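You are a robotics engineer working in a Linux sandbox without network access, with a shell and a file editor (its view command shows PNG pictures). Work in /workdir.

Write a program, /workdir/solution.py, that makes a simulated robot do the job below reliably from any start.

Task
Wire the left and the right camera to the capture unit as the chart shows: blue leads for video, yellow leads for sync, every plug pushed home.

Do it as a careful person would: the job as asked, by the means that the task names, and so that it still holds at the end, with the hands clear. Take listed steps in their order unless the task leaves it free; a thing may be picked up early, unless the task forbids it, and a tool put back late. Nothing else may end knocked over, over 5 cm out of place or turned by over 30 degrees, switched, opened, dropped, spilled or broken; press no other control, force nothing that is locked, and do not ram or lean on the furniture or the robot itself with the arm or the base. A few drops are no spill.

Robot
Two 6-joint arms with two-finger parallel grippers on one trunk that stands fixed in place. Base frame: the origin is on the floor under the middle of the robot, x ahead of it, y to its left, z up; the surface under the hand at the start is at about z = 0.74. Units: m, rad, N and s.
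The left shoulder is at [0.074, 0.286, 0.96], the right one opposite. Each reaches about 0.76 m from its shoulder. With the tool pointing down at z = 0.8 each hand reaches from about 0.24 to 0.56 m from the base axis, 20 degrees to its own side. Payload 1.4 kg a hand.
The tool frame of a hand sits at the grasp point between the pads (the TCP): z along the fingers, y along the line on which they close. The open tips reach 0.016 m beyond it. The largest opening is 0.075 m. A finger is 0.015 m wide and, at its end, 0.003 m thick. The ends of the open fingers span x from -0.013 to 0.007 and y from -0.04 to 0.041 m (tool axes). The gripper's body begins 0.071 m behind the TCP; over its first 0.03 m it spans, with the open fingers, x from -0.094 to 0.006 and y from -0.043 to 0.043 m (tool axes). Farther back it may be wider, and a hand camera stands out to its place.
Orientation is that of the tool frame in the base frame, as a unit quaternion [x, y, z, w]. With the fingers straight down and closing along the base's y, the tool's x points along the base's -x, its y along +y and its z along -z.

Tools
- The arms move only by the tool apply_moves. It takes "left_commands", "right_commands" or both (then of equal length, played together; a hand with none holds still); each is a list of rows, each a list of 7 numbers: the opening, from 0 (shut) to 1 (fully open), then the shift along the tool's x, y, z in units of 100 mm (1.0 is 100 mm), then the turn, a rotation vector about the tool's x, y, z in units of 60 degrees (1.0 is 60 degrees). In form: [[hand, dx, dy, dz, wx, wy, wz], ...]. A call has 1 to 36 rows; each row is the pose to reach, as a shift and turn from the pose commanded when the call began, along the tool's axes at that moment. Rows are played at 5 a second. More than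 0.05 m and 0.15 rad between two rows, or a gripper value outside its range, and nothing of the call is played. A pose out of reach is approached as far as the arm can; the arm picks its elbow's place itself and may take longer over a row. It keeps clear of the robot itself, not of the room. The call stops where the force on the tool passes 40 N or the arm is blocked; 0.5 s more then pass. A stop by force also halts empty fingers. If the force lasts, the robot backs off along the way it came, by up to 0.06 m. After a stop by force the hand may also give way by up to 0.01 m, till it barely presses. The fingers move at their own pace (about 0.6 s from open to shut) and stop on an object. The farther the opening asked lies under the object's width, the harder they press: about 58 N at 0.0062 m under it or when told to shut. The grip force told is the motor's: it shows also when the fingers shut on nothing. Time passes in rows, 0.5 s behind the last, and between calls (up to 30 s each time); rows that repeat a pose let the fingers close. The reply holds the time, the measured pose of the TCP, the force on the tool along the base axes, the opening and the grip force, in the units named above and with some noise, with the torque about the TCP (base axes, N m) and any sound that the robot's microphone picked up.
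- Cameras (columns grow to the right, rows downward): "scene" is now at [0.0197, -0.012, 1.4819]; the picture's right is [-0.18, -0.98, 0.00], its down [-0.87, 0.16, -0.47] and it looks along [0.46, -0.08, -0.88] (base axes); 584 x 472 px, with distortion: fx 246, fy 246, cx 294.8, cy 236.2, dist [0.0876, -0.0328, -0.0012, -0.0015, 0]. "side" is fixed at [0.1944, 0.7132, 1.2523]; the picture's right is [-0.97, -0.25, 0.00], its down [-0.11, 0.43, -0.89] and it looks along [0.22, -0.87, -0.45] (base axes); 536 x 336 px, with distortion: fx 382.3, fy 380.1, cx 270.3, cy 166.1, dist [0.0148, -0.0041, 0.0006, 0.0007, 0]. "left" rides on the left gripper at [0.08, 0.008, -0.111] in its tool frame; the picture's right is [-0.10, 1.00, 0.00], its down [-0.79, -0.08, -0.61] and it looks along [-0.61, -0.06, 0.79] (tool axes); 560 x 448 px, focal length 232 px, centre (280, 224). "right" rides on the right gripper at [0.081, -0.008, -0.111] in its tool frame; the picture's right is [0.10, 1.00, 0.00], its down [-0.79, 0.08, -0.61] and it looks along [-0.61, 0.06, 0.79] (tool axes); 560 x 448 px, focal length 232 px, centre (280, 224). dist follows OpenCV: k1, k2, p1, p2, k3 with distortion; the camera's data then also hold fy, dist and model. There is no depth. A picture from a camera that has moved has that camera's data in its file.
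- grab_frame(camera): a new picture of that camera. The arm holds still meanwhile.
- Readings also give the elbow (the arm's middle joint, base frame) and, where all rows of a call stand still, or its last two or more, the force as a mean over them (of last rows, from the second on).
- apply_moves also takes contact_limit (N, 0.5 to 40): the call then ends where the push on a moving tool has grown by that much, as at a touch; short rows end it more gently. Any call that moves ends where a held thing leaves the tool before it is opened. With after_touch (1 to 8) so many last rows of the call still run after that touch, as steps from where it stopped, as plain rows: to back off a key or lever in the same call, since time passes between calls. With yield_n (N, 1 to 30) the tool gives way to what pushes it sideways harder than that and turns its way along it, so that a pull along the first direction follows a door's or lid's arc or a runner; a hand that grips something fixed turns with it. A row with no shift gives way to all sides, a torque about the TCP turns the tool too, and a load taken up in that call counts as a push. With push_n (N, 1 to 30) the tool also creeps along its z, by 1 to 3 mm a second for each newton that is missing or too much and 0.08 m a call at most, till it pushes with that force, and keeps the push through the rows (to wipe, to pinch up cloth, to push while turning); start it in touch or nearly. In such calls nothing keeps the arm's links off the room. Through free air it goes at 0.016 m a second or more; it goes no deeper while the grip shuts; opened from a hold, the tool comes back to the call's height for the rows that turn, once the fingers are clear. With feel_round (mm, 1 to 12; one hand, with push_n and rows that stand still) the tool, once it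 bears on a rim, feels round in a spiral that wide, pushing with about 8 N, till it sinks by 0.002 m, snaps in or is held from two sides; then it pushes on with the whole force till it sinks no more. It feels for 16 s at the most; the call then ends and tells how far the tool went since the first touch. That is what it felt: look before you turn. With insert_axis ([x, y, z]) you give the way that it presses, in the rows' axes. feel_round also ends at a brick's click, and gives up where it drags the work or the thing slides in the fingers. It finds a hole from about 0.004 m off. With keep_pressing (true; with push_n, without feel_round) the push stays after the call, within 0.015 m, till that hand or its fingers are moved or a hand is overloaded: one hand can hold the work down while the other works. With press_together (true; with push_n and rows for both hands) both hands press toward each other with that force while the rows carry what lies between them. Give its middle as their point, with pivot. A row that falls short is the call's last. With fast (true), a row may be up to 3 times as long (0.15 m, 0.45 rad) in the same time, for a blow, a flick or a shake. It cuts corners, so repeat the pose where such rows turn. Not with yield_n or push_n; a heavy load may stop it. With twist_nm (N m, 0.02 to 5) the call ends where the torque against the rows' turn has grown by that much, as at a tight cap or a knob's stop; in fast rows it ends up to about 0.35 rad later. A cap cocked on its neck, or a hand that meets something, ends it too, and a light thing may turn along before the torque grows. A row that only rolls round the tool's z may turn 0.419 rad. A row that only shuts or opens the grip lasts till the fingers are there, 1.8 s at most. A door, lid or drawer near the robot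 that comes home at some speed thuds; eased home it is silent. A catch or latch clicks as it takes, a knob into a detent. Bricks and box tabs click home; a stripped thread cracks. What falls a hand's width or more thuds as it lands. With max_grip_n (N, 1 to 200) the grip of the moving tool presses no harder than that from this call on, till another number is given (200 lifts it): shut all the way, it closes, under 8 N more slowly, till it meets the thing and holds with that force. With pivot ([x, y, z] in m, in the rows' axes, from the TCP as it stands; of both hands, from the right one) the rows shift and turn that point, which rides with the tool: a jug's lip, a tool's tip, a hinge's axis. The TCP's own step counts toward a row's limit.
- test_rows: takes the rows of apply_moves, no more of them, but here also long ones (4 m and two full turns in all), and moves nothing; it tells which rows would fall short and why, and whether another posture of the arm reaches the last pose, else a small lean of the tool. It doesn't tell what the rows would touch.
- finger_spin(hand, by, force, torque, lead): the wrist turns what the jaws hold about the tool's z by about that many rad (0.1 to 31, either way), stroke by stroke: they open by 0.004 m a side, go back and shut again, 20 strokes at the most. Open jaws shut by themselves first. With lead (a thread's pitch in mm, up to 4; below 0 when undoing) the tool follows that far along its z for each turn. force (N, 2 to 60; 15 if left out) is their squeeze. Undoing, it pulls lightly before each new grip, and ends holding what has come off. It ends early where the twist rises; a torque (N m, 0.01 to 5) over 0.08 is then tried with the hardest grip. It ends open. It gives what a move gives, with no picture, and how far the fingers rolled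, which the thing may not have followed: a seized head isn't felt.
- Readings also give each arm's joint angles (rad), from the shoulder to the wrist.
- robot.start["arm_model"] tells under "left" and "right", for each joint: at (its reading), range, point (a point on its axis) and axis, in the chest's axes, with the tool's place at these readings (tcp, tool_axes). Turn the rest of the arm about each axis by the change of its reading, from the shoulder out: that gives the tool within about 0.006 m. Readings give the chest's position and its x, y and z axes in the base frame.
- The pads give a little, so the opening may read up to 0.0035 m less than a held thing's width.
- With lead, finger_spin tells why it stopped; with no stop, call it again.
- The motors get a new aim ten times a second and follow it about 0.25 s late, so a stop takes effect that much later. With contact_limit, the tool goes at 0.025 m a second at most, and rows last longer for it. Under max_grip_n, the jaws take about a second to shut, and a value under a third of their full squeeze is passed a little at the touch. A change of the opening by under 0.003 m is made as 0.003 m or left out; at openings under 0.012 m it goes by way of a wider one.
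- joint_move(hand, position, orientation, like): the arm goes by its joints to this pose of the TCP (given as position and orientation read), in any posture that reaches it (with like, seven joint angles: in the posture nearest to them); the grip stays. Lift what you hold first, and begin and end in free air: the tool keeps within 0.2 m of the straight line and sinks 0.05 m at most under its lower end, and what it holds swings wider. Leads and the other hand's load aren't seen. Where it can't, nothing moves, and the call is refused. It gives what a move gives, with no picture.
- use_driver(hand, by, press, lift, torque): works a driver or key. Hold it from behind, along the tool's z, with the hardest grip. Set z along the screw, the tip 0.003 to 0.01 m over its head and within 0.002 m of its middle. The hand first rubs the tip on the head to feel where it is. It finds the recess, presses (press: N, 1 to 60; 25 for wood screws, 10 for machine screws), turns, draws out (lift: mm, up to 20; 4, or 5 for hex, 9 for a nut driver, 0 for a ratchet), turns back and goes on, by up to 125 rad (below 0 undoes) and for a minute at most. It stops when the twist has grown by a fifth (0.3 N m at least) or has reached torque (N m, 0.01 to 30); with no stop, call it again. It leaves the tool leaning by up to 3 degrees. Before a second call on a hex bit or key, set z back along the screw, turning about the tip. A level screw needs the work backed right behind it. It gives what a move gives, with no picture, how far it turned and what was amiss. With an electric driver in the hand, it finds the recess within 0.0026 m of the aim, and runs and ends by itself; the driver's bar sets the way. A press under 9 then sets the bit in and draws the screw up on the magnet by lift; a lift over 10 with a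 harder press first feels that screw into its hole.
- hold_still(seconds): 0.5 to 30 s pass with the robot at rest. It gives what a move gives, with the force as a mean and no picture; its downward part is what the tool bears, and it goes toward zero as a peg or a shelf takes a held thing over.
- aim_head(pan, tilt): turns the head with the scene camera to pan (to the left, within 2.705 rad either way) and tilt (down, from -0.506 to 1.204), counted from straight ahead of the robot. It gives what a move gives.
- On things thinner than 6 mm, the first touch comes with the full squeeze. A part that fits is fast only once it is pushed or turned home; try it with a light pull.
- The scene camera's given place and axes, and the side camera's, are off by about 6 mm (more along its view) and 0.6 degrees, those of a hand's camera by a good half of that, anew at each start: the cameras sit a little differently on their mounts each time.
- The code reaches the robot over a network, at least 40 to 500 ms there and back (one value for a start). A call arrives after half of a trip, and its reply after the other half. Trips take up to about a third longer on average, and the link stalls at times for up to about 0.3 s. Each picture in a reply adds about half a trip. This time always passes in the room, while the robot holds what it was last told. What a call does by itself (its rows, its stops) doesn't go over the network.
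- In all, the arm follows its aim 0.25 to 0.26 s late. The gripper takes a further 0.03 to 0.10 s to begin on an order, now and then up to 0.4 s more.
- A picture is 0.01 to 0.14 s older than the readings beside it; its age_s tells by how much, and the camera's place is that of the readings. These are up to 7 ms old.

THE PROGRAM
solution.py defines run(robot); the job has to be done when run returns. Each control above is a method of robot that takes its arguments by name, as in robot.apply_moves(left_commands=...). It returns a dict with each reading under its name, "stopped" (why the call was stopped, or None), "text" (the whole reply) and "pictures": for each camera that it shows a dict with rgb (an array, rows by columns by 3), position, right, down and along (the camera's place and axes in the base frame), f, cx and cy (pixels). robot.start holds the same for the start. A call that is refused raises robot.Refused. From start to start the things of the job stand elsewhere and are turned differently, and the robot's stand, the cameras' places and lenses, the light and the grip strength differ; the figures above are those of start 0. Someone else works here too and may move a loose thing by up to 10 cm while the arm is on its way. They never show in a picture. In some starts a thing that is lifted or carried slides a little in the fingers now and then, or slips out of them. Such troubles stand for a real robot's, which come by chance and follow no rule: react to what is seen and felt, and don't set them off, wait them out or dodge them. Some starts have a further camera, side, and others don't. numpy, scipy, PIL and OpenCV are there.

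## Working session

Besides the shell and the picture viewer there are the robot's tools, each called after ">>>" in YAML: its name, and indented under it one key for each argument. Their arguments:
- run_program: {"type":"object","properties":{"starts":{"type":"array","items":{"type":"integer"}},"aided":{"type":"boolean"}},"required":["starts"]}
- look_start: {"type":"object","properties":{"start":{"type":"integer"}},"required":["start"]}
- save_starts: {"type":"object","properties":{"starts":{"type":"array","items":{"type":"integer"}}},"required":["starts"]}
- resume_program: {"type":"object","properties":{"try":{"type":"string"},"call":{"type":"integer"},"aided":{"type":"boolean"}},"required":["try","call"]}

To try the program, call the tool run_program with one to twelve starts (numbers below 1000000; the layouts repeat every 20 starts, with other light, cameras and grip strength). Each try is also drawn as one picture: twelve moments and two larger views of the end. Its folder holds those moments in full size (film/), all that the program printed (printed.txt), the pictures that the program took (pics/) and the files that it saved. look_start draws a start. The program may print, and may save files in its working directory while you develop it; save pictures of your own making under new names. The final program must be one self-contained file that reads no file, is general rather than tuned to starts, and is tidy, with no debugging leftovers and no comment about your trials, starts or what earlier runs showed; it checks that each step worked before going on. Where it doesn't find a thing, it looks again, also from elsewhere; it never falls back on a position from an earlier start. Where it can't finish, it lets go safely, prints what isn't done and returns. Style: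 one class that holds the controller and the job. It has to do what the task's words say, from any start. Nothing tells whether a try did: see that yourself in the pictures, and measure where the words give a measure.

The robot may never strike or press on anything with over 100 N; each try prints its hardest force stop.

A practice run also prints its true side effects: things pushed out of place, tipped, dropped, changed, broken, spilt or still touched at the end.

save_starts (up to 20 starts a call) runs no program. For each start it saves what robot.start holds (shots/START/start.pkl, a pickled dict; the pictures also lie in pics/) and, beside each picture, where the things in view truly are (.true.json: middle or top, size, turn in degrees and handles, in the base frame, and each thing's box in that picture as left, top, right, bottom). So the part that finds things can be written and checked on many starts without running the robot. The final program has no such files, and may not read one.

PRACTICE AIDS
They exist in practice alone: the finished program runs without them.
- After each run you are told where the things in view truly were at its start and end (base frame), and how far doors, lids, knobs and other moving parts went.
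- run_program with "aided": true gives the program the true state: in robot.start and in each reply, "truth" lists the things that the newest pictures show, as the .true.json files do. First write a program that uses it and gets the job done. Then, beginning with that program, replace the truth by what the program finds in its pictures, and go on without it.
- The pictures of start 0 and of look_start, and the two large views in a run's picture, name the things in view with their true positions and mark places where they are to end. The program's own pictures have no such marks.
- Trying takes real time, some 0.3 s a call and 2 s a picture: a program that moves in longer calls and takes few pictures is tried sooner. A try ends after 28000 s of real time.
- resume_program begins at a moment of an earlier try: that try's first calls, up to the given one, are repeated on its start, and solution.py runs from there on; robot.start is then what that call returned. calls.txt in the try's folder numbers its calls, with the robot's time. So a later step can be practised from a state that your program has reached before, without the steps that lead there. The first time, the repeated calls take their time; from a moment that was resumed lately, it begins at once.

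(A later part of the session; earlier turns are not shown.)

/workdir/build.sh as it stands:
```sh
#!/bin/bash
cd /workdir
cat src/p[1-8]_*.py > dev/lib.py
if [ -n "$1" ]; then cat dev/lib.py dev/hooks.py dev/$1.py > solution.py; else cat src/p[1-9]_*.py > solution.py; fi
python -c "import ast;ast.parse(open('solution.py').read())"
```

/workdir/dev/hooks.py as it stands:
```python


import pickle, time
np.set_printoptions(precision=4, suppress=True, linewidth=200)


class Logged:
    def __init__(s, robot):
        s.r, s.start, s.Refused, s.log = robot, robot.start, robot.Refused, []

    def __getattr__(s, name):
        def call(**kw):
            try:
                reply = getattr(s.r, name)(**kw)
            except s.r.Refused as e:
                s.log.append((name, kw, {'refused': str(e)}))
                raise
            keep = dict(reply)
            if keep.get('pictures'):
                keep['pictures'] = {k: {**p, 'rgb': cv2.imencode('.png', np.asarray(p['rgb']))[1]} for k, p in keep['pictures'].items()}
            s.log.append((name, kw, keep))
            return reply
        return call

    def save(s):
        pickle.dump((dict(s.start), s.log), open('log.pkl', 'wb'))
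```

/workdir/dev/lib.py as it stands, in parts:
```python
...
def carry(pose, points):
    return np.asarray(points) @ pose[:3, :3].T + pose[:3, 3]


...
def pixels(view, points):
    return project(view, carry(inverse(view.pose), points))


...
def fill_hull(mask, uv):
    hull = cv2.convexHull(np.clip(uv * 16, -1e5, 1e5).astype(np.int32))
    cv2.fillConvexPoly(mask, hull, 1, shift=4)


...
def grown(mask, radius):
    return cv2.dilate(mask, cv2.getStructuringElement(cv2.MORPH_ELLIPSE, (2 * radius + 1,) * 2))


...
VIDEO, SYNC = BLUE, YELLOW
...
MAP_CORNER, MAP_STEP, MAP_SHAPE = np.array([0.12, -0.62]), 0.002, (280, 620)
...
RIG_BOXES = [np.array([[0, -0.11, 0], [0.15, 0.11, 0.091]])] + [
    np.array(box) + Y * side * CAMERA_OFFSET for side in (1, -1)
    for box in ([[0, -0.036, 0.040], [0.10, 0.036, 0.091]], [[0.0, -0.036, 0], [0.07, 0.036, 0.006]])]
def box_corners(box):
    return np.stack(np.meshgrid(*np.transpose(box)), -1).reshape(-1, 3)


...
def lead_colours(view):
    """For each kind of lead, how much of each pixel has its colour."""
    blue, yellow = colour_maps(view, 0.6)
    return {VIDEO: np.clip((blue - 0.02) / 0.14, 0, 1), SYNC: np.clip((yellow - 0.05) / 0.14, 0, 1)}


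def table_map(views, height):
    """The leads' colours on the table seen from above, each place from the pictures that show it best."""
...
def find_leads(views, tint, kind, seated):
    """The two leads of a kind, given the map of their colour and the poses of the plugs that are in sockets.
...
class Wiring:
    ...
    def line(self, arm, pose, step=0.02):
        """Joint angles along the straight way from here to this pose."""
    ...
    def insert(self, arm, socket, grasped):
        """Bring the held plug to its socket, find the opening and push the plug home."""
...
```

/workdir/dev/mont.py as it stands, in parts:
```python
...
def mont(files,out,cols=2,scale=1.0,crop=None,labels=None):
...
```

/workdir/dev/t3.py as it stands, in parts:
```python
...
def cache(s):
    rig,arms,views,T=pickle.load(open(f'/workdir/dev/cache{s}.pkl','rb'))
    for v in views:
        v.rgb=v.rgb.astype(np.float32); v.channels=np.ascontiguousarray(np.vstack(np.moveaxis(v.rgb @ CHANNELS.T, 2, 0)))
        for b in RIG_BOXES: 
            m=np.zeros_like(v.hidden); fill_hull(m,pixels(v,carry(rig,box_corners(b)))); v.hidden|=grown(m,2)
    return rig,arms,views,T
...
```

```bash
cd /workdir && cat src/p2_vision.py src/p3_leads.py src/p4_trace.py
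```

```text
# ---------------------------------------------------------------- pictures

BLUE, YELLOW, LIGHT, DARK, NOT_GREEN, THIN_LINE = range(6)
CHANNELS = np.array([[-1, 0, 1], [0.5, 0.5, -1], [1 / 3] * 3, [-1 / 3] * 3, [0.5, -1, 0.5], [1 / 3] * 3], np.float32)
TABLE_COLOUR = np.array([105, 121, 106])
FINGER_TIP = np.array([0.006, 0.0, 0.016])    # the fingers' rear corner, lowest when the hand leans
# A finger's outer rear edge and its inner front edge: x, y beyond half the opening, z.
FINGER_BACK = np.array([[6, 2.77, 16.44], [6, 4.14, 9], [6, 7.62, -10.48], [6, 23.57, -48.75], [6, 23.73, -60]]) / 1000
FINGER_FRONT = np.array([[-5, 0.03, 16], [-20, 0.27, 0], [-45, 2.32, -26]]) / 1000


def new_view(picture, gains=1.0):
    rgb = np.asarray(picture["rgb"], np.float32)[..., :3] * np.float32(gains)
    return Record(rgb=rgb, f=picture["f"], centre=np.array([picture["cx"], picture["cy"]]) - 0.5,
                  channels=np.ascontiguousarray(np.vstack(np.moveaxis(rgb @ CHANNELS.T, 2, 0))),
                  size=np.array(rgb.shape[1::-1]), hidden=np.zeros(rgb.shape[:2], np.uint8), pose=None)


def project(view, points):
    """Pixels of points given in the camera's frame."""
    return points[..., :2] / np.maximum(points[..., 2:], 1e-3) * view.f + view.centre


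def pixels(view, points):
    return project(view, carry(inverse(view.pose), points))


def sample(image, uv, interpolation=cv2.INTER_LINEAR):
    uv = np.clip(uv, -10, 30000).astype(np.float32)
    return cv2.remap(image, uv[..., 0], uv[..., 1], interpolation)


def in_sight(view, uv, border=5):
    inside = ((uv >= border) & (uv < view.size - 1 - border)).all(-1)
    spot = np.where(inside[..., None], uv, 0).round().astype(int)
    return inside & (view.hidden[spot[..., 1], spot[..., 0]] == 0)


def colour_gains(view):
    """Gains that give the table its usual green, and so undo the camera's colour cast."""
    uv = pixels(view, np.stack(np.meshgrid(np.arange(0.24, 0.5, 0.01), np.arange(-0.45, 0.45, 0.01), [TABLE]), -1))
    columns, rows = uv[in_sight(view, uv)].astype(int).T
    return TABLE_COLOUR / np.median(view.rgb[rows, columns], axis=0)


def fill_hull(mask, uv):
    hull = cv2.convexHull(np.clip(uv * 16, -1e5, 1e5).astype(np.int32))
    cv2.fillConvexPoly(mask, hull, 1, shift=4)


def finger_line(line, side, width):
    return (line + Y * width / 2) * [1, side, 1]


def gripper_mask(view, mount, width):
    mask = np.zeros_like(view.hidden)
    parts = [[(x, y, z) for x in (0.004, -0.09) for y in (-0.044, 0.044) for z in (-0.066, -0.09)],
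             [(x, y, z) for x in (-0.015, -0.07) for y in (-0.033, 0.033) for z in (-0.08, -0.17)]]
    for side in (1, -1):
        back, front = finger_line(FINGER_BACK, side, width), finger_line(FINGER_FRONT, side, width)
        inner = finger_line(FINGER_BACK * [1, 0, 1], side, width)
        parts += [[*back[:3], *inner[:3], *front[:2]], [*back[2:], *inner[2:], *front[1:]],
                  finger_line(np.array([(x, y, z) for x in (0.007, -0.05) for y in (-width / 2, 0.026)
                                        for z in (-0.059, -0.066)]), side, width)]
    for part in parts:
        fill_hull(mask, project(view, carry(inverse(mount), part)))
    return mask


def grown(mask, radius):
    return cv2.dilate(mask, cv2.getStructuringElement(cv2.MORPH_ELLIPSE, (2 * radius + 1,) * 2))


def find_edges(view, uv, normals, channel, reach):
    """How far along each normal the picture's edge lies, and whether there is one."""
    steps = np.arange(-reach - 2.5, reach + 2.51, 0.25)
    profile = 0
    for aside in (-0.7, 0, 0.7):
        spots = uv[:, None] + steps[:, None] * normals[:, None] + aside * normals[:, None, ::-1] * [-1, 1]
        spots = np.clip(spots, 1, view.size - 3)
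        spots[..., 1] += view.size[1] * channel[:, None]
        profile = profile + sample(view.channels, spots, cv2.INTER_CUBIC) / 3
    k = np.arange(-10, 11) * 0.25
    step_kernel = k * np.exp(-k ** 2)
    line_kernel = (1 - 2 * k ** 2) * np.exp(-k ** 2)
    windows = np.lib.stride_tricks.sliding_window_view(profile, len(k), axis=1)
    answer = np.where(channel[:, None] == THIN_LINE, windows @ (2 * line_kernel / np.abs(line_kernel).sum()),
                      windows @ (2 * step_kernel / np.abs(step_kernel).sum()))
    steps = steps[11:-11]
    before, middle, after = answer[:, :-2], answer[:, 1:-1], answer[:, 2:]
    peaks = (middle >= before) & (middle > after)
    best = np.arange(len(uv)), (peaks * middle * np.exp(-0.5 * (steps / reach) ** 2)).argmax(1)
    a, b, c = before[best], middle[best], after[best]
    return steps[best[1]] + 0.125 * (a - c) / np.minimum(a - 2 * b + c, -1e-6), peaks[best] & (b > 5)


def fit_outline(view, outline, guess, covariance, reaches, start=np.zeros(6)):
    """Move a model, posed in the camera's frame, onto the picture's edges.

    outline(pose) gives its edge points, their inward normals in the picture and their channels.
    """
    prior, step = np.linalg.inv(covariance), start.copy()
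    fit = Record(pose=guess, step=step, information=np.zeros((6, 6)), hits=0, share=0.0)
    for reach in reaches:
        pose = guess @ twist(step)
        points, normals, channel = outline(pose)
        seen = carry(pose, points)
        uv = project(view, seen)
        keep = in_sight(view, uv) & (seen[:, 2] > 0.02)
        if keep.sum() < 8:
            return fit
        points, normals, channel, seen, uv = points[keep], normals[keep], channel[keep], seen[keep], uv[keep]
        offset, found = find_edges(view, uv, normals, channel, reach)
        pull = np.c_[normals, -(normals * seen[:, :2]).sum(1) / seen[:, 2]] * view.f / seen[:, 2:] @ pose[:3, :3]
        jacobian = np.c_[pull, np.cross(points, pull)]
        change = np.zeros(6)
        for tolerance in reach * np.array([1.0, 0.5, 0.3, 0.2, 0.2]):
            weighted = jacobian.T * found / (1 + ((offset - jacobian @ change) / tolerance) ** 2) / 0.5 ** 2
            change = np.linalg.solve(weighted @ jacobian + prior, weighted @ offset - prior @ step)
        step = untwist(twist(step) @ twist(change))
    good = found & (np.abs(offset - jacobian @ change) < 0.6)
    return Record(pose=guess @ twist(step), step=step, information=weighted @ jacobian,
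                  hits=int(good.sum()), share=float(good.mean()))


def edge(start, end, inward, facing, channel, count):
    """Rows of point, direction, inward direction, the face's normal and channel."""
    start, end = np.array(start, float), np.array(end, float)
    points = start + ((np.arange(count) + 0.5) / count)[:, None] * (end - start)
    rest = np.r_[(end - start) / np.linalg.norm(end - start), inward, facing, channel]
    return np.hstack([points, np.tile(rest, (count, 1))])


def rectangle(middle, up, half_width, half_height, channel, long_count, short_count):
    wide, high, facing = Y * half_width, up * half_height, np.cross(up, Y)
    return np.vstack([rows for s in (1, -1) for rows in (
        edge(middle + s * high - 0.85 * wide, middle + s * high + 0.85 * wide, -s * up, facing, channel, long_count),
        edge(middle + s * wide - 0.7 * high, middle + s * wide + 0.7 * high, -s * Y, facing, channel, short_count))])


def circle(middle, radius, channel):
    out = np.array([np.cos(a) * Y + np.sin(a) * Z for a in np.arange(8) * np.pi / 4])
    return np.hstack([middle + radius * out, np.cross(X, out), -out, np.tile(np.r_[-X, channel], (8, 1))])


def edges_outline(view, edges, placed=np.eye(4)):
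    """The outline, for fit_outline, of a table of edges that is placed in the fitted frame."""
    points = carry(placed, edges[:, :3])
    along, inward, facing = (edges[:, k:k + 3] @ placed[:3, :3].T for k in (3, 6, 9))
    channel = edges[:, 12].astype(int)

    def outline(pose):
        sight = inverse(pose)[:3, 3] - points
        front = (sight * facing).sum(1) / np.linalg.norm(sight, axis=1) > np.where(channel >= DARK, 0.05, 0.25)
        uv, ahead, inside = (project(view, carry(pose, points + 1e-4 * way)) for way in (0, along, inward))
        normals = (ahead - uv)[:, ::-1] * [-1, 1]
        normals *= (np.sign((normals * (inside - uv)).sum(1)) / (np.linalg.norm(normals, axis=1) + 1e-12))[:, None]
        return points[front], normals[front], channel[front]
    return outline


def finger_edges(width):
    rows = []
    for side in (1, -1):
        back, front = finger_line(FINGER_BACK, side, width), finger_line(FINGER_FRONT, side, width)
        rows += [edge(a, b, -side * Y, X, DARK, n) for a, b, n in zip(back, back[1:], (4, 6, 20, 10))]
        rows += [edge(a, b, side * Y, X, DARK, 10) for a, b in zip(front, front[1:])]
        rows.append(edge(back[0] - side * 0.0004 * Y, back[0] - side * 0.0012 * Y, -Z, X, DARK, 5))
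    return np.vstack(rows)


# ---------------------------------------------------------------- the rig
# Its frame lies on the table under the middle of the unit's face; x points into the sockets.

VIDEO, SYNC = BLUE, YELLOW
KIND_NAME = {VIDEO: "video", SYNC: "sync"}
UNIT_HEIGHT, CAMERA_HEIGHT, CAMERA_OFFSET = 0.055, 0.060, 0.240


def socket_place(device, hand, kind):
    """The socket for one camera's video or sync, on that camera or on the unit."""
    if device == "unit":
        return np.array([0, (0.052 if kind == VIDEO else -0.052) + 0.026 * SIDE[hand], UNIT_HEIGHT])
    return np.array([0, CAMERA_OFFSET * SIDE[hand] + (0.018 if kind == VIDEO else -0.018), CAMERA_HEIGHT])


def rig_edges():
    rows = [rectangle(Z * (UNIT_HEIGHT - 0.037), Z, 0.055, 0.0055, DARK, 20, 3)]
    for hand in HANDS:
        for kind in (VIDEO, SYNC):
            unit, camera = socket_place("unit", hand, kind), socket_place("camera", hand, kind)
            rows += [rectangle(unit + Z * 0.021, Z, 0.021, 0.005, kind, 10, 3),
                     rectangle(unit + [0.01856, 0, 0.03545], X, 0.0232, 0.0087, kind, 8, 3),
                     rectangle(camera + Z * 0.0201, Z, 0.01475, 0.0052, kind, 8, 3)]
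            if kind == VIDEO:
                rows += [rectangle(unit, Z, 0.00655, 0.0045, DARK, 4, 3),
                         rectangle(camera, Z, 0.0068, 0.0049, THIN_LINE, 4, 3)]
            else:
                rows += [circle(unit, 0.0021, DARK), circle(camera, 0.0025, THIN_LINE)]
        middle = np.array([0, CAMERA_OFFSET * SIDE[hand], CAMERA_HEIGHT])
        rows += [rectangle(middle + [0.0305, 0, 0.0306], X, 0.02825, 0.0116, LIGHT, 10, 5),
                 edge(middle + [0.001, -0.031, -0.0189], middle + [0.001, 0.031, -0.0189], Z, -X, DARK, 14)]
        for s in (1, -1):
            rows += [edge(middle + [0.002, s * 0.0357, -0.015], middle + [0.002, s * 0.0357, 0.026], -s * Y, -s * Y, DARK, 8),
                     edge(middle + [0.004, s * 0.0357, -0.0189], middle + [0.062, s * 0.0357, -0.0189], Z, s * Y, DARK, 10)]
    return np.vstack(rows)


RIG_EDGES = rig_edges()


def colour_maps(view, blur):
    """How blue and how yellow each pixel is, whatever its brightness."""
    rgb = cv2.GaussianBlur(view.rgb, (0, 0), blur)
    red, green, blue = np.moveaxis(rgb / (rgb.sum(2, keepdims=True) + 45), 2, 0)
    return blue - (red + green) / 2, np.minimum(red, green) - blue


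def rig_guesses(view, tilt, count):
    """Places of the rig at which its coloured labels best match the picture, if the camera is off by this tilt."""
    blue, yellow = colour_maps(view, 1.2)
    tint = np.clip(blue, 0, 0.12) - np.clip(yellow - 0.05, 0, 0.12)
    tint = np.where(view.hidden, 0, tint).astype(np.float32)
    marks, weights = [], []
    for hand in HANDS:
        for kind in (VIDEO, SYNC):
            unit, camera = socket_place("unit", hand, kind), socket_place("camera", hand, kind)
            sign = 1 if kind == VIDEO else -1
            for aside in (-Y, Y):
                marks += [unit + Z * 0.021 + 0.014 * aside, unit + [0.0186, 0, 0.035] + 0.014 * aside,
                          unit + 0.014 * aside, unit + [0.045, 0, 0.035] + 0.014 * aside]
                weights += [sign, sign, -sign, -sign]
            marks += [camera + Z * 0.02, camera]
            weights += [sign, -sign]
    xs, ys = np.arange(0.38, 0.72, 0.005), np.arange(-0.3, 0.3, 0.006)
    grid = np.stack(np.meshgrid(xs, ys, [TABLE], indexing="ij"), -1).reshape(-1, 3)
    tilted = frame(view.pose[:3, 3], rotation(tilt)) @ frame(-view.pose[:3, 3])
    guesses = []
    for yaw in np.radians(np.arange(-24, 25, 3)):
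        spots = carry(tilted, grid[:, None] + np.array(marks) @ rotation(Z * yaw).T)
        score = sample(tint, pixels(view, spots)) @ weights
        guesses.append((score.max(), tilted @ level_pose(grid[score.argmax()], yaw)))
    return [pose for _, pose in sorted(guesses, key=lambda guess: -guess[0])[:count]]


def fit_rig(view, rig, covariance, reaches, start=np.zeros(6)):
    """The fit's step is what the rig seems to have moved about the camera."""
    return fit_outline(view, edges_outline(view, RIG_EDGES, inverse(view.pose) @ rig), np.eye(4),
                       covariance, reaches, start)



# ---------------------------------------------------------------- the leads
# A plug's frame lies on its axis at the front of its body; x points to the tip.

BODY_LENGTH, BOOT_LENGTH, NOSE_LENGTH, PLUG_HEIGHT = 0.028, 0.010, 0.013, 0.007
PLUG_WIDTH = {VIDEO: 0.016, SYNC: 0.014}
MAP_CORNER, MAP_STEP, MAP_SHAPE = np.array([0.12, -0.62]), 0.002, (280, 620)
# Boxes in the rig's frame: the unit, and each camera's body and foot.
RIG_BOXES = [np.array([[0, -0.11, 0], [0.15, 0.11, 0.091]])] + [
    np.array(box) + Y * side * CAMERA_OFFSET for side in (1, -1)
    for box in ([[0, -0.036, 0.040], [0.10, 0.036, 0.091]], [[0.0, -0.036, 0], [0.07, 0.036, 0.006]])]


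def box_corners(box):
    return np.stack(np.meshgrid(*np.transpose(box)), -1).reshape(-1, 3)


def map_points(height):
    return np.dstack([np.moveaxis(np.indices(MAP_SHAPE), 0, 2) * MAP_STEP + MAP_CORNER, np.full(MAP_SHAPE, height)])


def map_values(image, points):
    return sample(image, np.atleast_2d((points[..., :2] - MAP_CORNER) / MAP_STEP)[None, ..., ::-1].reshape(
        -1, points.shape[-2], 2)).reshape(points.shape[:-1])


def lead_colours(view):
    """For each kind of lead, how much of each pixel has its colour."""
    blue, yellow = colour_maps(view, 0.6)
    return {VIDEO: np.clip((blue - 0.02) / 0.14, 0, 1), SYNC: np.clip((yellow - 0.05) / 0.14, 0, 1)}


def table_map(views, height):
    """The leads' colours on the table seen from above, each place from the pictures that show it best."""
    points = map_points(TABLE + height)
    total, colours = np.zeros(MAP_SHAPE, np.float32), {VIDEO: 0, SYNC: 0}
    for view in views:
        uv, sight = pixels(view, points), view.pose[:3, 3] - points
        clear = cv2.erode(in_sight(view, uv, 2).astype(np.float32), np.ones((3, 3)))
        weight = clear * cv2.blur(clear, (9, 9)) ** 4 * (0.3 * sight[..., 2] / (sight ** 2).sum(2)) ** 8
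        total = total + weight
        colours = {kind: colours[kind] + weight * sample(tint, uv) for kind, tint in view.colours.items()}
    colours = {kind: (tint / (total + 1e-12)).astype(np.float32) for kind, tint in colours.items()}
    for tint in colours.values():
        wide = cv2.morphologyEx((tint > 0.15).astype(np.uint8), cv2.MORPH_OPEN, np.ones((25, 25)))
        tint[grown(wide, 12) > 0] = 0
    return colours


def patch(back, front, inner, outer):
    """Points of two strips that lie along a plug, mirrored about its axis."""
    across = np.linspace(inner, outer, 3)
    return np.stack(np.meshgrid(np.linspace(back, front, 7), np.r_[across, -across], [0]), -1).reshape(-1, 3)


def plug_guesses(tint):
    """Poses at which a map shows a thick coloured end with a thin tail, the best first."""
    thick = cv2.blur(tint, (5, 5))
    spots = map_points(TABLE + PLUG_HEIGHT)[thick > 0.7]
    if not 0 < len(spots) < 30000:
        return []
    parts = [(patch(-0.011, 0.011, 0.001, 0.0045), 1.0), (patch(-0.036, -0.018, 0, 0.001), 0.4),
             (patch(0.019, 0.030, 0.001, 0.006), -0.7), (patch(-0.040, -0.026, 0.007, 0.011), -0.4),
             (patch(-0.010, 0.010, 0.014, 0.018), -0.3)]
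    yaws = np.radians(np.arange(0, 360, 6))
    scores = np.array([sum(weight * map_values(tint, spots[:, None] + part @ rotation(Z * yaw).T).mean(1)
                           for part, weight in parts) for yaw in yaws])
    guesses = []
    for i in np.argsort(-scores.max(0)):
        if scores[:, i].max() > 0.6 and all(np.linalg.norm(spots[i] - other) > 0.014 for other, _, _ in guesses):
            guesses.append((spots[i], yaws[scores[:, i].argmax()], scores[:, i].max()))
    return [(level_pose(spot, yaw) @ frame(X * BODY_LENGTH / 2), score) for spot, yaw, score in guesses]


def ring(x, radius, count=16):
    angles = np.arange(count) * 2 * np.pi / count
    return np.c_[np.full(count, x), radius * np.cos(angles), radius * np.sin(angles)]


def rounded_box(box, radius):
    core = box_corners(np.array(box) + [[radius], [-radius]])
    out = np.array([way for way in np.ndindex(2, 2, 2) if any(way)]) * 1.0
    out *= radius / np.linalg.norm(out, axis=1)[:, None]
    return np.vstack([corner + out * np.sign(corner - core.mean(0)) for corner in core])


PLUG_BODY = {VIDEO: rounded_box([[-BODY_LENGTH, -0.0079, -0.0068], [0, 0.0079, 0.0068]], 0.0015),
             SYNC: np.vstack([ring(0, 0.0067, 32), ring(-BODY_LENGTH, 0.0067, 32)])}
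PLUG_TAIL = np.vstack([ring(-BODY_LENGTH, 0.0048), ring(-BODY_LENGTH - BOOT_LENGTH, 0.004), ring(-0.06, 0.005)])


def plug_outline(view, kind):
    """The outline, for fit_outline, of a plug's body where the tail does not join it."""
    body = PLUG_BODY[kind]

    def outline(pose):
        uv = project(view, carry(pose, body))
        hull = cv2.convexHull(uv.astype(np.float32), returnPoints=False).ravel()
        hull = np.r_[hull, hull[0]]
        sides = np.diff(uv[hull], axis=0)
        lengths = np.r_[0, np.cumsum(np.linalg.norm(sides, axis=1))]
        along = np.linspace(0, lengths[-1], int(np.clip(lengths[-1] / 1.5, 24, 90)), endpoint=False)
        points = np.column_stack([np.interp(along, lengths, body[hull, k]) for k in range(3)])
        normals = sides[np.searchsorted(lengths, along, "right") - 1][:, ::-1] * [-1, 1]
        normals /= np.linalg.norm(normals, axis=1)[:, None]
        tail = cv2.convexHull(project(view, carry(pose, PLUG_TAIL)).astype(np.float32))
        free = np.array([cv2.pointPolygonTest(tail, spot, True) < -1.0
                         for spot in project(view, carry(pose, points)).tolist()])
        return points[free], normals[free], np.full(free.sum(), kind)
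    return outline


def fit_plug(view, kind, guess, shifts, degrees, reaches):
    """The plug's outline fitted to the picture; the fit's pose is in the base frame."""
    covariance = np.diag(np.r_[shifts, np.radians(degrees)] ** 2)
    fit = fit_outline(view, plug_outline(view, kind), inverse(view.pose) @ guess, covariance, reaches)
    fit.pose = view.pose @ fit.pose
    return fit


# ---------------------------------------------------------------- which plugs belong together

CABLE_RADIUS, STRIDE = 0.003, 0.008
CABLE_LENGTH = {VIDEO: 0.472, SYNC: 0.495}      # from one plug's body to the other's
BENDS = np.radians([(turn, climb) for turn in (-20, -12, -6, -2, 2, 6, 12, 20) for climb in (-7, 0, 7)])


def colour_evidence(views, kind):
    """A function that tells how well all the pictures agree that points in space have a lead's colour."""
    tints = []
    for view in views:
        colours = view.colours
        tints.append(cv2.GaussianBlur(np.maximum(colours[kind], 0.5 * colours[VIDEO + SYNC - kind]), (0, 0), 0.7))

    def evidence(points):
        total, weights = 0.5 * 0.02, 0.02
        for view, tint in zip(views, tints):
            uv = pixels(view, points)
            weight = in_sight(view, uv, 2) * (0.1 / ((points - view.pose[:3, 3]) ** 2).sum(-1)) ** 2
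            total, weights = total + weight * sample(tint, uv), weights + weight
        return total / weights
    return evidence


def follow_cable(evidence, plug, length):
    """The best courses of a cable that leaves this plug: one set of candidates for each stride."""
    points, angles, costs = carry(plug, [-X * BODY_LENGTH]), np.array([[heading(plug) + np.pi, 0]]), np.zeros(1)
    strides = [Record(points=points, angles=angles, costs=costs, parents=[0])]
    for _ in range(int(length / STRIDE) + 5):
        angles = angles[:, None] + BENDS
        yaw, climb = np.moveaxis(angles, 2, 0)
        points = points[:, None] + STRIDE * np.dstack([np.cos(yaw) * np.cos(climb), np.sin(yaw) * np.cos(climb),
                                                       np.sin(climb)])
        height = np.maximum(points[..., 2] - TABLE - CABLE_RADIUS, 0)
        points[..., 2] = TABLE + CABLE_RADIUS + height
        climb[height == 0] = 0
        costs = (costs[:, None] + (BENDS ** 2).sum(1) * 6 + 2 * (1 - evidence(points))
                 + np.interp(height, [0, 0.015, 0.06, 0.1], [0, 0.15, 0.3, 3])).ravel()
        points, angles = points.reshape(-1, 3), angles.reshape(-1, 2)
        order = np.argsort(costs)
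        cells = np.c_[points / [0.003, 0.003, 0.006], angles / 0.17].round() @ 1000.0 ** np.arange(5)
        keep = order[np.sort(np.unique(cells[order], return_index=True)[1])[:700]]
        points, angles, costs = points[keep], angles[keep], costs[keep]
        strides.append(Record(points=points, angles=angles, costs=costs, parents=keep // len(BENDS)))
    return strides


def course(strides, count, index):
    points = []
    for stride in strides[count::-1]:
        points.append(stride.points[index])
        index = stride.parents[index]
    return np.array(points[::-1])


def arrival(strides, plug, length):
    """The cost and the course of the best candidate that ends in this plug with the right length."""
    best = (np.inf, None)
    for count in range(len(strides) - 10, len(strides)):
        stride = strides[count]
        gap = carry(inverse(plug), stride.points) + X * BODY_LENGTH
        costs = (stride.costs + (np.minimum(gap[:, 0] + 0.012, 0) ** 2 + (gap[:, 1:] ** 2) @ [1, 0.3]) / 0.004 ** 2
                 + (wrapped(stride.angles[:, 0] - heading(plug)) / 0.5) ** 2
                 + ((count * STRIDE - gap[:, 0] - length) / 0.008) ** 2)
        if costs.min() < best[0]:
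            best = (costs.min(), course(strides, count, costs.argmin()))
    return best


def lead_options(views, kind, ends):
    """Every way in which a cable may join two of these ends, or run from one to a plug that is not seen."""
    evidence, length, options = colour_evidence(views, kind), CABLE_LENGTH[kind], []
    for end in ends:
        strides = follow_cable(evidence, end.pose, length)
        for other in ends:
            cost, path = arrival(strides, other.pose, length)
            if other is not end:
                options.append(Record(kind=kind, ends=[end, other], path=path, cost=cost + end.doubt + other.doubt))
        count = round(length / STRIDE)
        path = course(strides, count, 0)
        hidden = Record(pose=level_pose(path[-1], strides[count].angles[0, 0]) @ frame(X * BODY_LENGTH),
                        socket=None, doubt=None)
        options.append(Record(kind=kind, ends=[end, hidden], path=path, cost=strides[count].costs[0] + end.doubt + 15))
    return options


def find_leads(views, tint, kind, seated):
    """The two leads of a kind, given the map of their colour and the poses of the plugs that are in sockets.

    A lead's lead_by tells how much worse the best other pairing of the plugs explains the pictures.
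    """
    ends = [Record(pose=pose, socket=socket, doubt=-50.0) for socket, pose in seated.items()]
    guesses = plug_guesses(tint)
    ends += [Record(pose=pose, socket=None, doubt=20 * max(0.0, 1.3 - score))
             for rank, (pose, score) in enumerate(guesses[:6 - len(seated)]) if rank < 4 - len(seated) or score > 0.9]
    options = lead_options(views, kind, ends)
    for option in options:
        option.key = {id(end) for end in option.ends}
    pairs = sorted(((a, b) for i, a in enumerate(options) for b in options[:i] if not a.key & b.key),
                   key=lambda pair: pair[0].cost + pair[1].cost)
    if not pairs:
        return []
    for lead, other in (pairs[0], pairs[0][::-1]):
        rival = next((a.cost + b.cost for a, b in pairs
                      if any(o.key & lead.key and o.key & other.key for o in (a, b))), np.inf)
        lead.lead_by = rival - lead.cost - other.cost
    return list(pairs[0])
```

```bash
cd /workdir && ls runs | tail -30; cat dev/logs.py dev/t10.py dev/mont.py dev/show.py; ls runs/$(ls runs | tail -1)
```

```text
005_start6
005_start7
005_start8
005_start9
006_start10
006_start11
006_start12
006_start13
006_start14
006_start15
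006_start16
006_start17
006_start18
006_start19
007_start12
007_start8
008_start12
008_start16
008_start8
009_start8
010_start8
011_start0
011_start1
011_start5
011_start8
012_start0
013_start0
013_start1
013_start5
013_start8
import pickle,glob,cv2,numpy as np,copy
def rundir(s,n=None):
    return sorted(glob.glob(f'/workdir/runs/{"%03d"%n if n else "*"}_start{s}'))[-1]
def load(d):
    st,L=pickle.load(open(d+'/log.pkl','rb'))
    return st,L
def pic(e):
    p=dict(list(e[2]['pictures'].values())[0]); p['rgb']=cv2.imdecode(p['rgb'],1); return p
def survey(s): return load(rundir(s,5 if s<10 else 6))
class Refused(Exception): pass
class End(BaseException): pass
class Replay:
    Refused=Refused
    def __init__(s,st,L,stop=None): s.start=st;s.L=L;s.i=0;s.stop=stop
    def __getattr__(s,name):
        def call(**kw):
            if s.i>=len(s.L) or s.i==s.stop: raise End()
            e=s.L[s.i]
            if e[0]!=name: print('replay diverges at',s.i,name,e[0]); raise End()
            s.i+=1; r=dict(e[2])
            if 'refused' in r: raise Refused(r['refused'])
            if r.get('pictures'): r['pictures']={k:{**p,'rgb':cv2.imdecode(p['rgb'],1)} for k,p in r['pictures'].items()}
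            return r
        return call
import sys,time,pickle; sys.path.insert(0,'/workdir/dev')
from lib import *
from t3 import cache
np.set_printoptions(precision=3,suppress=True,linewidth=200)
class Done(BaseException): pass
class W(Wiring):
    def __init__(s): s.seated=set(); s.failed=[]
    def trace(s,*a):
        print('   ',*[(x*1000).round(0) if isinstance(x,np.ndarray) else x for x in a]); raise Done()
print(untwist(USUAL_HOLD))
for s in (0,5,14):
    rig,arms,views,T=cache(s); views=views[:4]
    for v in views: v.colours=lead_colours(v)
    w=W(); w.rig=rig; w.arms=arms
    M=table_map(views,0.005); w.leads=[L for k in (VIDEO,SYNC) for L in find_leads(views,M[k],k,{})]
    t=time.time()
    print(s,rig[:2,3],[''.join(a.hand[0] for a in w.arms_for(k)) for k in SOCKETS])
    try: w.advance()
    except Done: pass
    print('    %.1f s'%(time.time()-t))
import sys,cv2,numpy as np
def mont(files,out,cols=2,scale=1.0,crop=None,labels=None):
    ims=[]
    for i,f in enumerate(files):
        im=cv2.imread(f) if isinstance(f,str) else f
        if im is None: im=np.zeros((100,100,3),np.uint8)
        if crop: im=im[crop[1]:crop[3],crop[0]:crop[2]]
        if scale!=1: im=cv2.resize(im,None,fx=scale,fy=scale,interpolation=cv2.INTER_CUBIC)
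        im=im.copy()
        lab=labels[i] if labels else (f[-30:] if isinstance(f,str) else str(i))
        cv2.putText(im,lab,(3,12),0,0.4,(0,0,255),1)
        ims.append(im)
    H=max(i.shape[0] for i in ims);W=max(i.shape[1] for i in ims)
    rows=(len(ims)+cols-1)//cols
    M=np.zeros((rows*H,cols*W,3),np.uint8)
    for k,im in enumerate(ims):
        r,c=divmod(k,cols);M[r*H:r*H+im.shape[0],c*W:c*W+im.shape[1]]=im
    cv2.imwrite(out,M)
import sys; sys.path.insert(0,'/workdir/dev')
from logs import *
np.set_printoptions(precision=3, suppress=True, linewidth=200)
d=rundir(int(sys.argv[1]), int(sys.argv[4]) if len(sys.argv)>4 else None); st,L=load(d)
for i in range(int(sys.argv[2]),int(sys.argv[3])):
    n,kw,r=L[i]
    if 'refused' in r: print(i,n,'REFUSED',r['refused']); continue
    if n=='grab_frame': print(i,n,kw); continue
    h='left' if ('left_commands' in kw or kw.get('hand')=='left') else 'right'
    print(i,n,h,len(kw.get(h+'_commands',[])),'t',r['time'],'q',np.array(r[h+'_joint angles']),'p',np.array(r[h+'_position']),'F',r[h+'_contact_force'],'stop',r['stopped'])
    extra=[l for l in r['text'].split('\n') if not l.startswith(('left_','right_','time','chest','head'))]
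    print('    ',' '.join(extra)[:400])
calls.txt
film
film.png
log.pkl
map00.png
map01.png
pics
printed.txt
solution.py
states.pkl
trace.txt
```

View /workdir/start0/pics/000_scene.png

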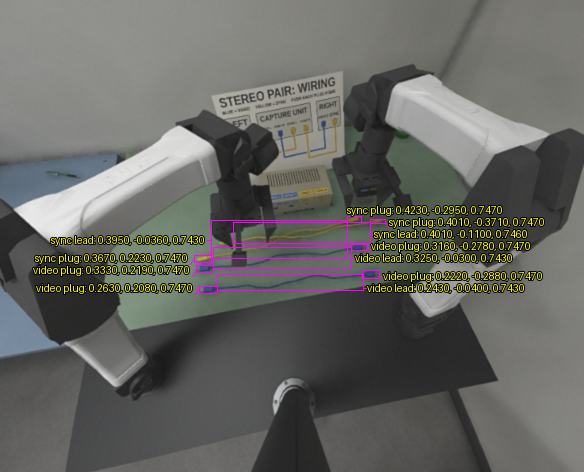

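```bash
cd /workdir && cat dev/t3.py | head -30; cat > dev/t14.py <<'EOF'
import sys,time,pickle; sys.path.insert(0,'/workdir/dev')
from lib import *
from t3 import cache
from mont import mont
ims=[]; out={}
for s in range(20):
    rig,arms,views,T=cache(s); views=views[:4]
    for v in views: v.colours=lead_colours(v)
    for view in views:
        for box in RIG_BOXES:
            mask = np.zeros_like(view.hidden)
            fill_hull(mask, pixels(view, carry(rig, box_corners(box))))
            view.hidden |= grown(mask, 2)
    tints=table_map(views,0.005); leads=[L for k in (VIDEO,SYNC) for L in find_leads(views,tints[k],k,{})]
    out[s]=(rig,arms,leads)
    im = np.ascontiguousarray(np.clip(np.dstack([tints[VIDEO] * 255, tints[SYNC] * 220 + tints[VIDEO] * 110, tints[SYNC] * 255]) * 0.9, 0, 255).astype(np.uint8))
    mp = lambda p: tuple(((p[:2] - MAP_CORNER) / MAP_STEP).round().astype(int)[::-1].tolist())
    for b in RIG_BOXES:
        cv2.polylines(im, [cv2.convexHull(np.array([mp(p) for p in carry(rig, box_corners(b))]))], True, (255, 255, 255), 1)
    for x in (0.2,0.3,0.4,0.5): cv2.line(im,mp(np.array([x,-.5])),mp(np.array([x,.5])),(50,50,50))
    for y in np.arange(-.4,.41,.2): cv2.line(im,mp(np.array([0.15,y])),mp(np.array([.6,y])),(50,50,50))
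    ims.append(im[::-1, ::-1][30:255, 70:550].copy())
pickle.dump(out,open('/workdir/dev/layouts.pkl','wb'))
mont(ims,'/workdir/view/a.png',4,1.0,labels=[str(i) for i in range(20)])
EOF
./build.sh x_job; time python dev/t14.py
```

```text
import sys,time,pickle; sys.path.insert(0,'/workdir/dev')
from lib import *; from mont import mont
np.set_printoptions(precision=3,suppress=True,linewidth=200)
def cache(s):
    rig,arms,views,T=pickle.load(open(f'/workdir/dev/cache{s}.pkl','rb'))
    for v in views:
        v.rgb=v.rgb.astype(np.float32); v.channels=np.ascontiguousarray(np.vstack(np.moveaxis(v.rgb @ CHANNELS.T, 2, 0)))
        for b in RIG_BOXES: 
            m=np.zeros_like(v.hidden); fill_hull(m,pixels(v,carry(rig,box_corners(b)))); v.hidden|=grown(m,2)
    return rig,arms,views,T
def draw(M):
    im=np.dstack([M.colours[VIDEO]*255,M.colours[SYNC]*220+M.colours[VIDEO]*110,M.colours[SYNC]*255])+(1-M.seen[...,None])*70
    return np.ascontiguousarray(np.clip(im,0,255).astype(np.uint8))
def mp(p): return tuple(((p[:2]-MAP_CORNER)/MAP_STEP).round().astype(int)[::-1].tolist())
if __name__=='__main__':
  ims=[]
  for s in range(20):
    rig,arms,views,T=cache(s); t=time.time()
    M=table_map(views[:4],0.005); im=draw(M); o=[]
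    for k in (VIDEO,SYNC):
        G=plug_guesses(M.colours[k]); o.append(np.array([g[1] for g in G][:7]).round(2))
        for P,sc in G[:4]: cv2.arrowedLine(im,mp(P[:3,3]-P[:3,0]*.014),mp(P[:3,3]+P[:3,0]*.03),(0,0,255),1,tipLength=.3)
    print(s,*o,'%.1f'%(time.time()-t)); ims.append(im[::-1,::-1])
  mont(ims[:12],'view/a.png',cols=3);mont(ims[12:],'view/b.png',cols=3)
real	2m12.463s
user	2m11.208s
sys	0m0.584s
```

```bash
cd /workdir && head -60 runs/013_start1/trace.txt | cut -c1-220
```

```text
26 SURVEY 0 0 c6 by2156 pp | 0 c16 by2156 pp | 1 c17 by162 pp | 1 c18 by162 pp
26 PLUG IN ('camera', 'left', 0) left -10 0.0336 [404.5 375.9 747. ] 96.0
30 hover 57 0.8636 [ -2.1  -1.4  -1.5  -0.4  -9.8 -32.7]
31 touch 0.003 [-3.1  0.8  0.1  1.4  5.8 10.6] [-0.5  0.1  6.8]
32 down 47 0.8868 [ 2.6 -0.1 -1.1 20.4 13.7  7.9] [ 1.1  2.7 -0.1]
33 shut 0.0151
35 held 47 0.7833 [ 1.6 -0.4  0.   7.1 16.9 -4.1] [ 1.1 -0.4 -1.1  7.1 22.6 -4.2]
36 feel 0.008 [ 1.2 -1.5  3.5 -5.2 17.2 -2.2] [-4.1 -1.4  1.1]
37 face [0.5]
37 held 39 0.6393 [  0.   -0.2   0.5 -16.3 -20.4 -12.8] [  0.6  -0.5  -0.4  -9.4   2.3 -16.8]
40 held 41 0.6833 [  0.1  -0.2  -0.2   1.6   9.8 -11. ] [  0.7  -0.7  -0.6  -7.7  12.1 -27.8]
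42 stroke [-12.7   0.6  -2.6] [ 1.1 -0.8 -2.2 -1.6 10.4 -5. ] [ 4.4 -1.1 -0.3 -4.   8.6 -5.8] [-4.9 -1.6  1.6]
43 push dz 0.012 12 [  8.8  -0.6  -0.6 -10.9  10.6  -6.8] False
44 push dz 0.012 16 [  9.3  -0.7  -0.4 -11.2  12.3  -7.3] False
45 push dz 0.012 20 [ 13.   -0.9  -0.2 -11.4   0.8  -8.5] True
46 pull 8 [-10.6  -1.2  -7.3   4.8  32.3   4.6]
48 held 38 0.6441 [  0.7  -0.2  -0.9 -11.2  12.6  -7.6] [  1.3  -0.9  -1.5 -18.8  24.8 -35.4]
49 feel 0.008 [ 0.7  0.4  5.9 -3.7 24.6  0.9] [-5.  -0.2  0.7]
50 face [0.4]
50 held 39 0.6393 [  0.1   0.2   0.9  -1.4 -28.5  11.8] [  1.1  -0.6  -0.5 -20.5  -3.6 -23.3]
53 held 48 0.7869 [  0.   -0.2  -0.2  -7.4   6.6 -17.2] [  1.1  -0.8  -0.6 -27.9   2.9 -40.6]
55 stroke [-13.4  -0.4   0. ] [ 0.7  0.6 -2.4  1.9 11.5 -3.2] [ 0.9  1.1 -2.7 -0.4 23.6 -2. ] [-6.7  0.   5. ]
58 held 46 0.7667 [ 0.   0.2 -0.5  8.  11.9 16.8] [  1.2  -0.6  -1.2 -19.6  14.9 -24. ]
60 stroke [-12.7   1.9  -2.8] [ 1.9 -0.4 -0.5 -0.6  6.9  5.9] [ 7.5 -0.1 -0.5 -6.9  1.6 -2.3] [-4.1 -1.   2.6]
61 push dz 0.0 12 [ 9.  -0.1 -0.7 -6.9  8.3 -2.3] False
62 push dz 0.0 16 [ 9.  -0.3 -0.6 -7.3 10.8 -3. ] False
63 push dz 0.0 20 [13.2 -0.2 -0.9 -6.9 -1.4 -3.6] True
64 pull 8 [  9.2  -0.8  -0.3  -6.7 -29.7  -5.2]
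65 pull 14 [-11.1   1.3  -8.4   1.   36.4  -0.1]
67 held 45 0.7627 [ 0.4  0.  -0.1 -7.1  6.1 -5.1] [  1.6  -0.6  -1.3 -26.7  20.9 -29. ]
68 feel 0.008 [ 0.9  1.3  5.9  1.6 19.4  2.2] [-4.1  1.3  0.6]
69 face [0.6]
69 held 42 0.6774 [  0.   -0.2   0.8   8.5 -45.9   3.1] [  1.1  -0.7  -0.3 -18.9 -25.1 -25.4]
72 held 37 0.6167 [ 0.  -0.  -0.7 13.8 44.1 -3.1] [  1.1  -0.8  -1.   -4.5  18.8 -28.7]
74 stroke [-12.2  -1.5  -1.1] [ 2.4 -1.2 -0.9  1.   7.4 -5.6] [ 7.1 -1.2 -0.1 -0.7  2.8 -5.7] [-2.9 -0.5 -0.4]
75 push dz 0.006 12 [ 8.6 -1.1  0.  -2.6  9.7 -5.5] False
76 push dz 0.006 16 [ 9.5 -1.2 -0.9 -3.2 14.6 -5.8] False
77 push dz 0.006 20 [13.2 -0.9 -0.2 -4.1  6.6 -7.1] True
78 pull 8 [-11.3  -0.1  -6.9   2.7  30.2  -5. ]
80 held 50 0.8475 [  0.7  -0.1  -0.6 -10.4  14.   -3.5] [  1.8  -0.9  -1.6 -14.7  32.9 -32.2]
81 feel 0.008 [ 1.1  0.9  5.4 -0.1 21.9  2.5] [-5.2  0.5  0.4]
82 face [0.8]
82 held 40 0.6557 [  0.    0.1   0.6  -2.  -38.3  -3.9] [  1.   -0.8  -0.7 -17.3  -5.4 -35.8]
85 held 39 0.65 [ 0.1  0.  -0.3  6.2 21.3  5.6] [  1.1  -0.8  -1.  -10.8  15.9 -30.3]
87 stroke [-11.5   1.4  -0.4] [ 2.3 -0.3 -0.9 -0.7  4.7  4.9] [ 7.1 -1.  -0.2 -3.3  6.8  2.8] [-3.7  0.   1. ]
88 push dz -0.006 12 [ 8.9 -0.8 -0.4 -3.1 20.4  0.9] False
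89 push dz -0.006 16 [13.2 -0.7 -0.5  0.7  6.9 -4.7] True
90 pull 8 [  9.4  -1.1  -0.2   0.1 -27.3   0.2]
91 pull 14 [-12.3  -0.5  -7.8   1.7  32.4   4.5]
93 held 34 0.5763 [ 1.8 -0.2 -0.7 10.4 -3.9  0.5] [  2.9  -1.   -1.8  -0.5  11.8 -29.8]
94 feel 0.008 [ 2.3 -1.3  7.4 -5.1 17.6 -0.1] [-4.2 -0.5  0.5]
95 face [1.6]
95 held 44 0.7213 [  0.    0.1   0.3 -11.1 -11.2  -1.7] [  1.3  -0.8  -0.9 -11.8   0.8 -31.5]
98 held 39 0.6393 [  0.   -0.1   0.3   4.8 -14.7   7.2] [  1.3  -0.9  -0.6  -7.3 -13.9 -24.2]
100 stroke [-12.2   0.4   0.7] [ 2.2 -0.8  0.2 -1.9  4.   2.8] [ 7.6 -0.3  0.7 -1.3  0.2 -2.8] [-3.6 -1.1  0.2]
101 push dz 0.018 12 [ 8.3 -0.6 -0.1 -4.9 10.3 -3.9] False
102 push dz 0.018 16 [ 8.9 -0.6  0.1 -4.9  9.6 -3.9] False
103 push dz 0.018 20 [13.6 -0.6  0.3 -2.5  3.9 -7.5] True
115 SURVEY 1 0 c7 by1911 pp | 0 c21 by1911 pS | 1 c22 by166 pp | 1 c17 by166 pp
115 PLUG IN ('unit', 'left', 0) right 20 0.036 [441.  -96.1 747. ] -60.0
```

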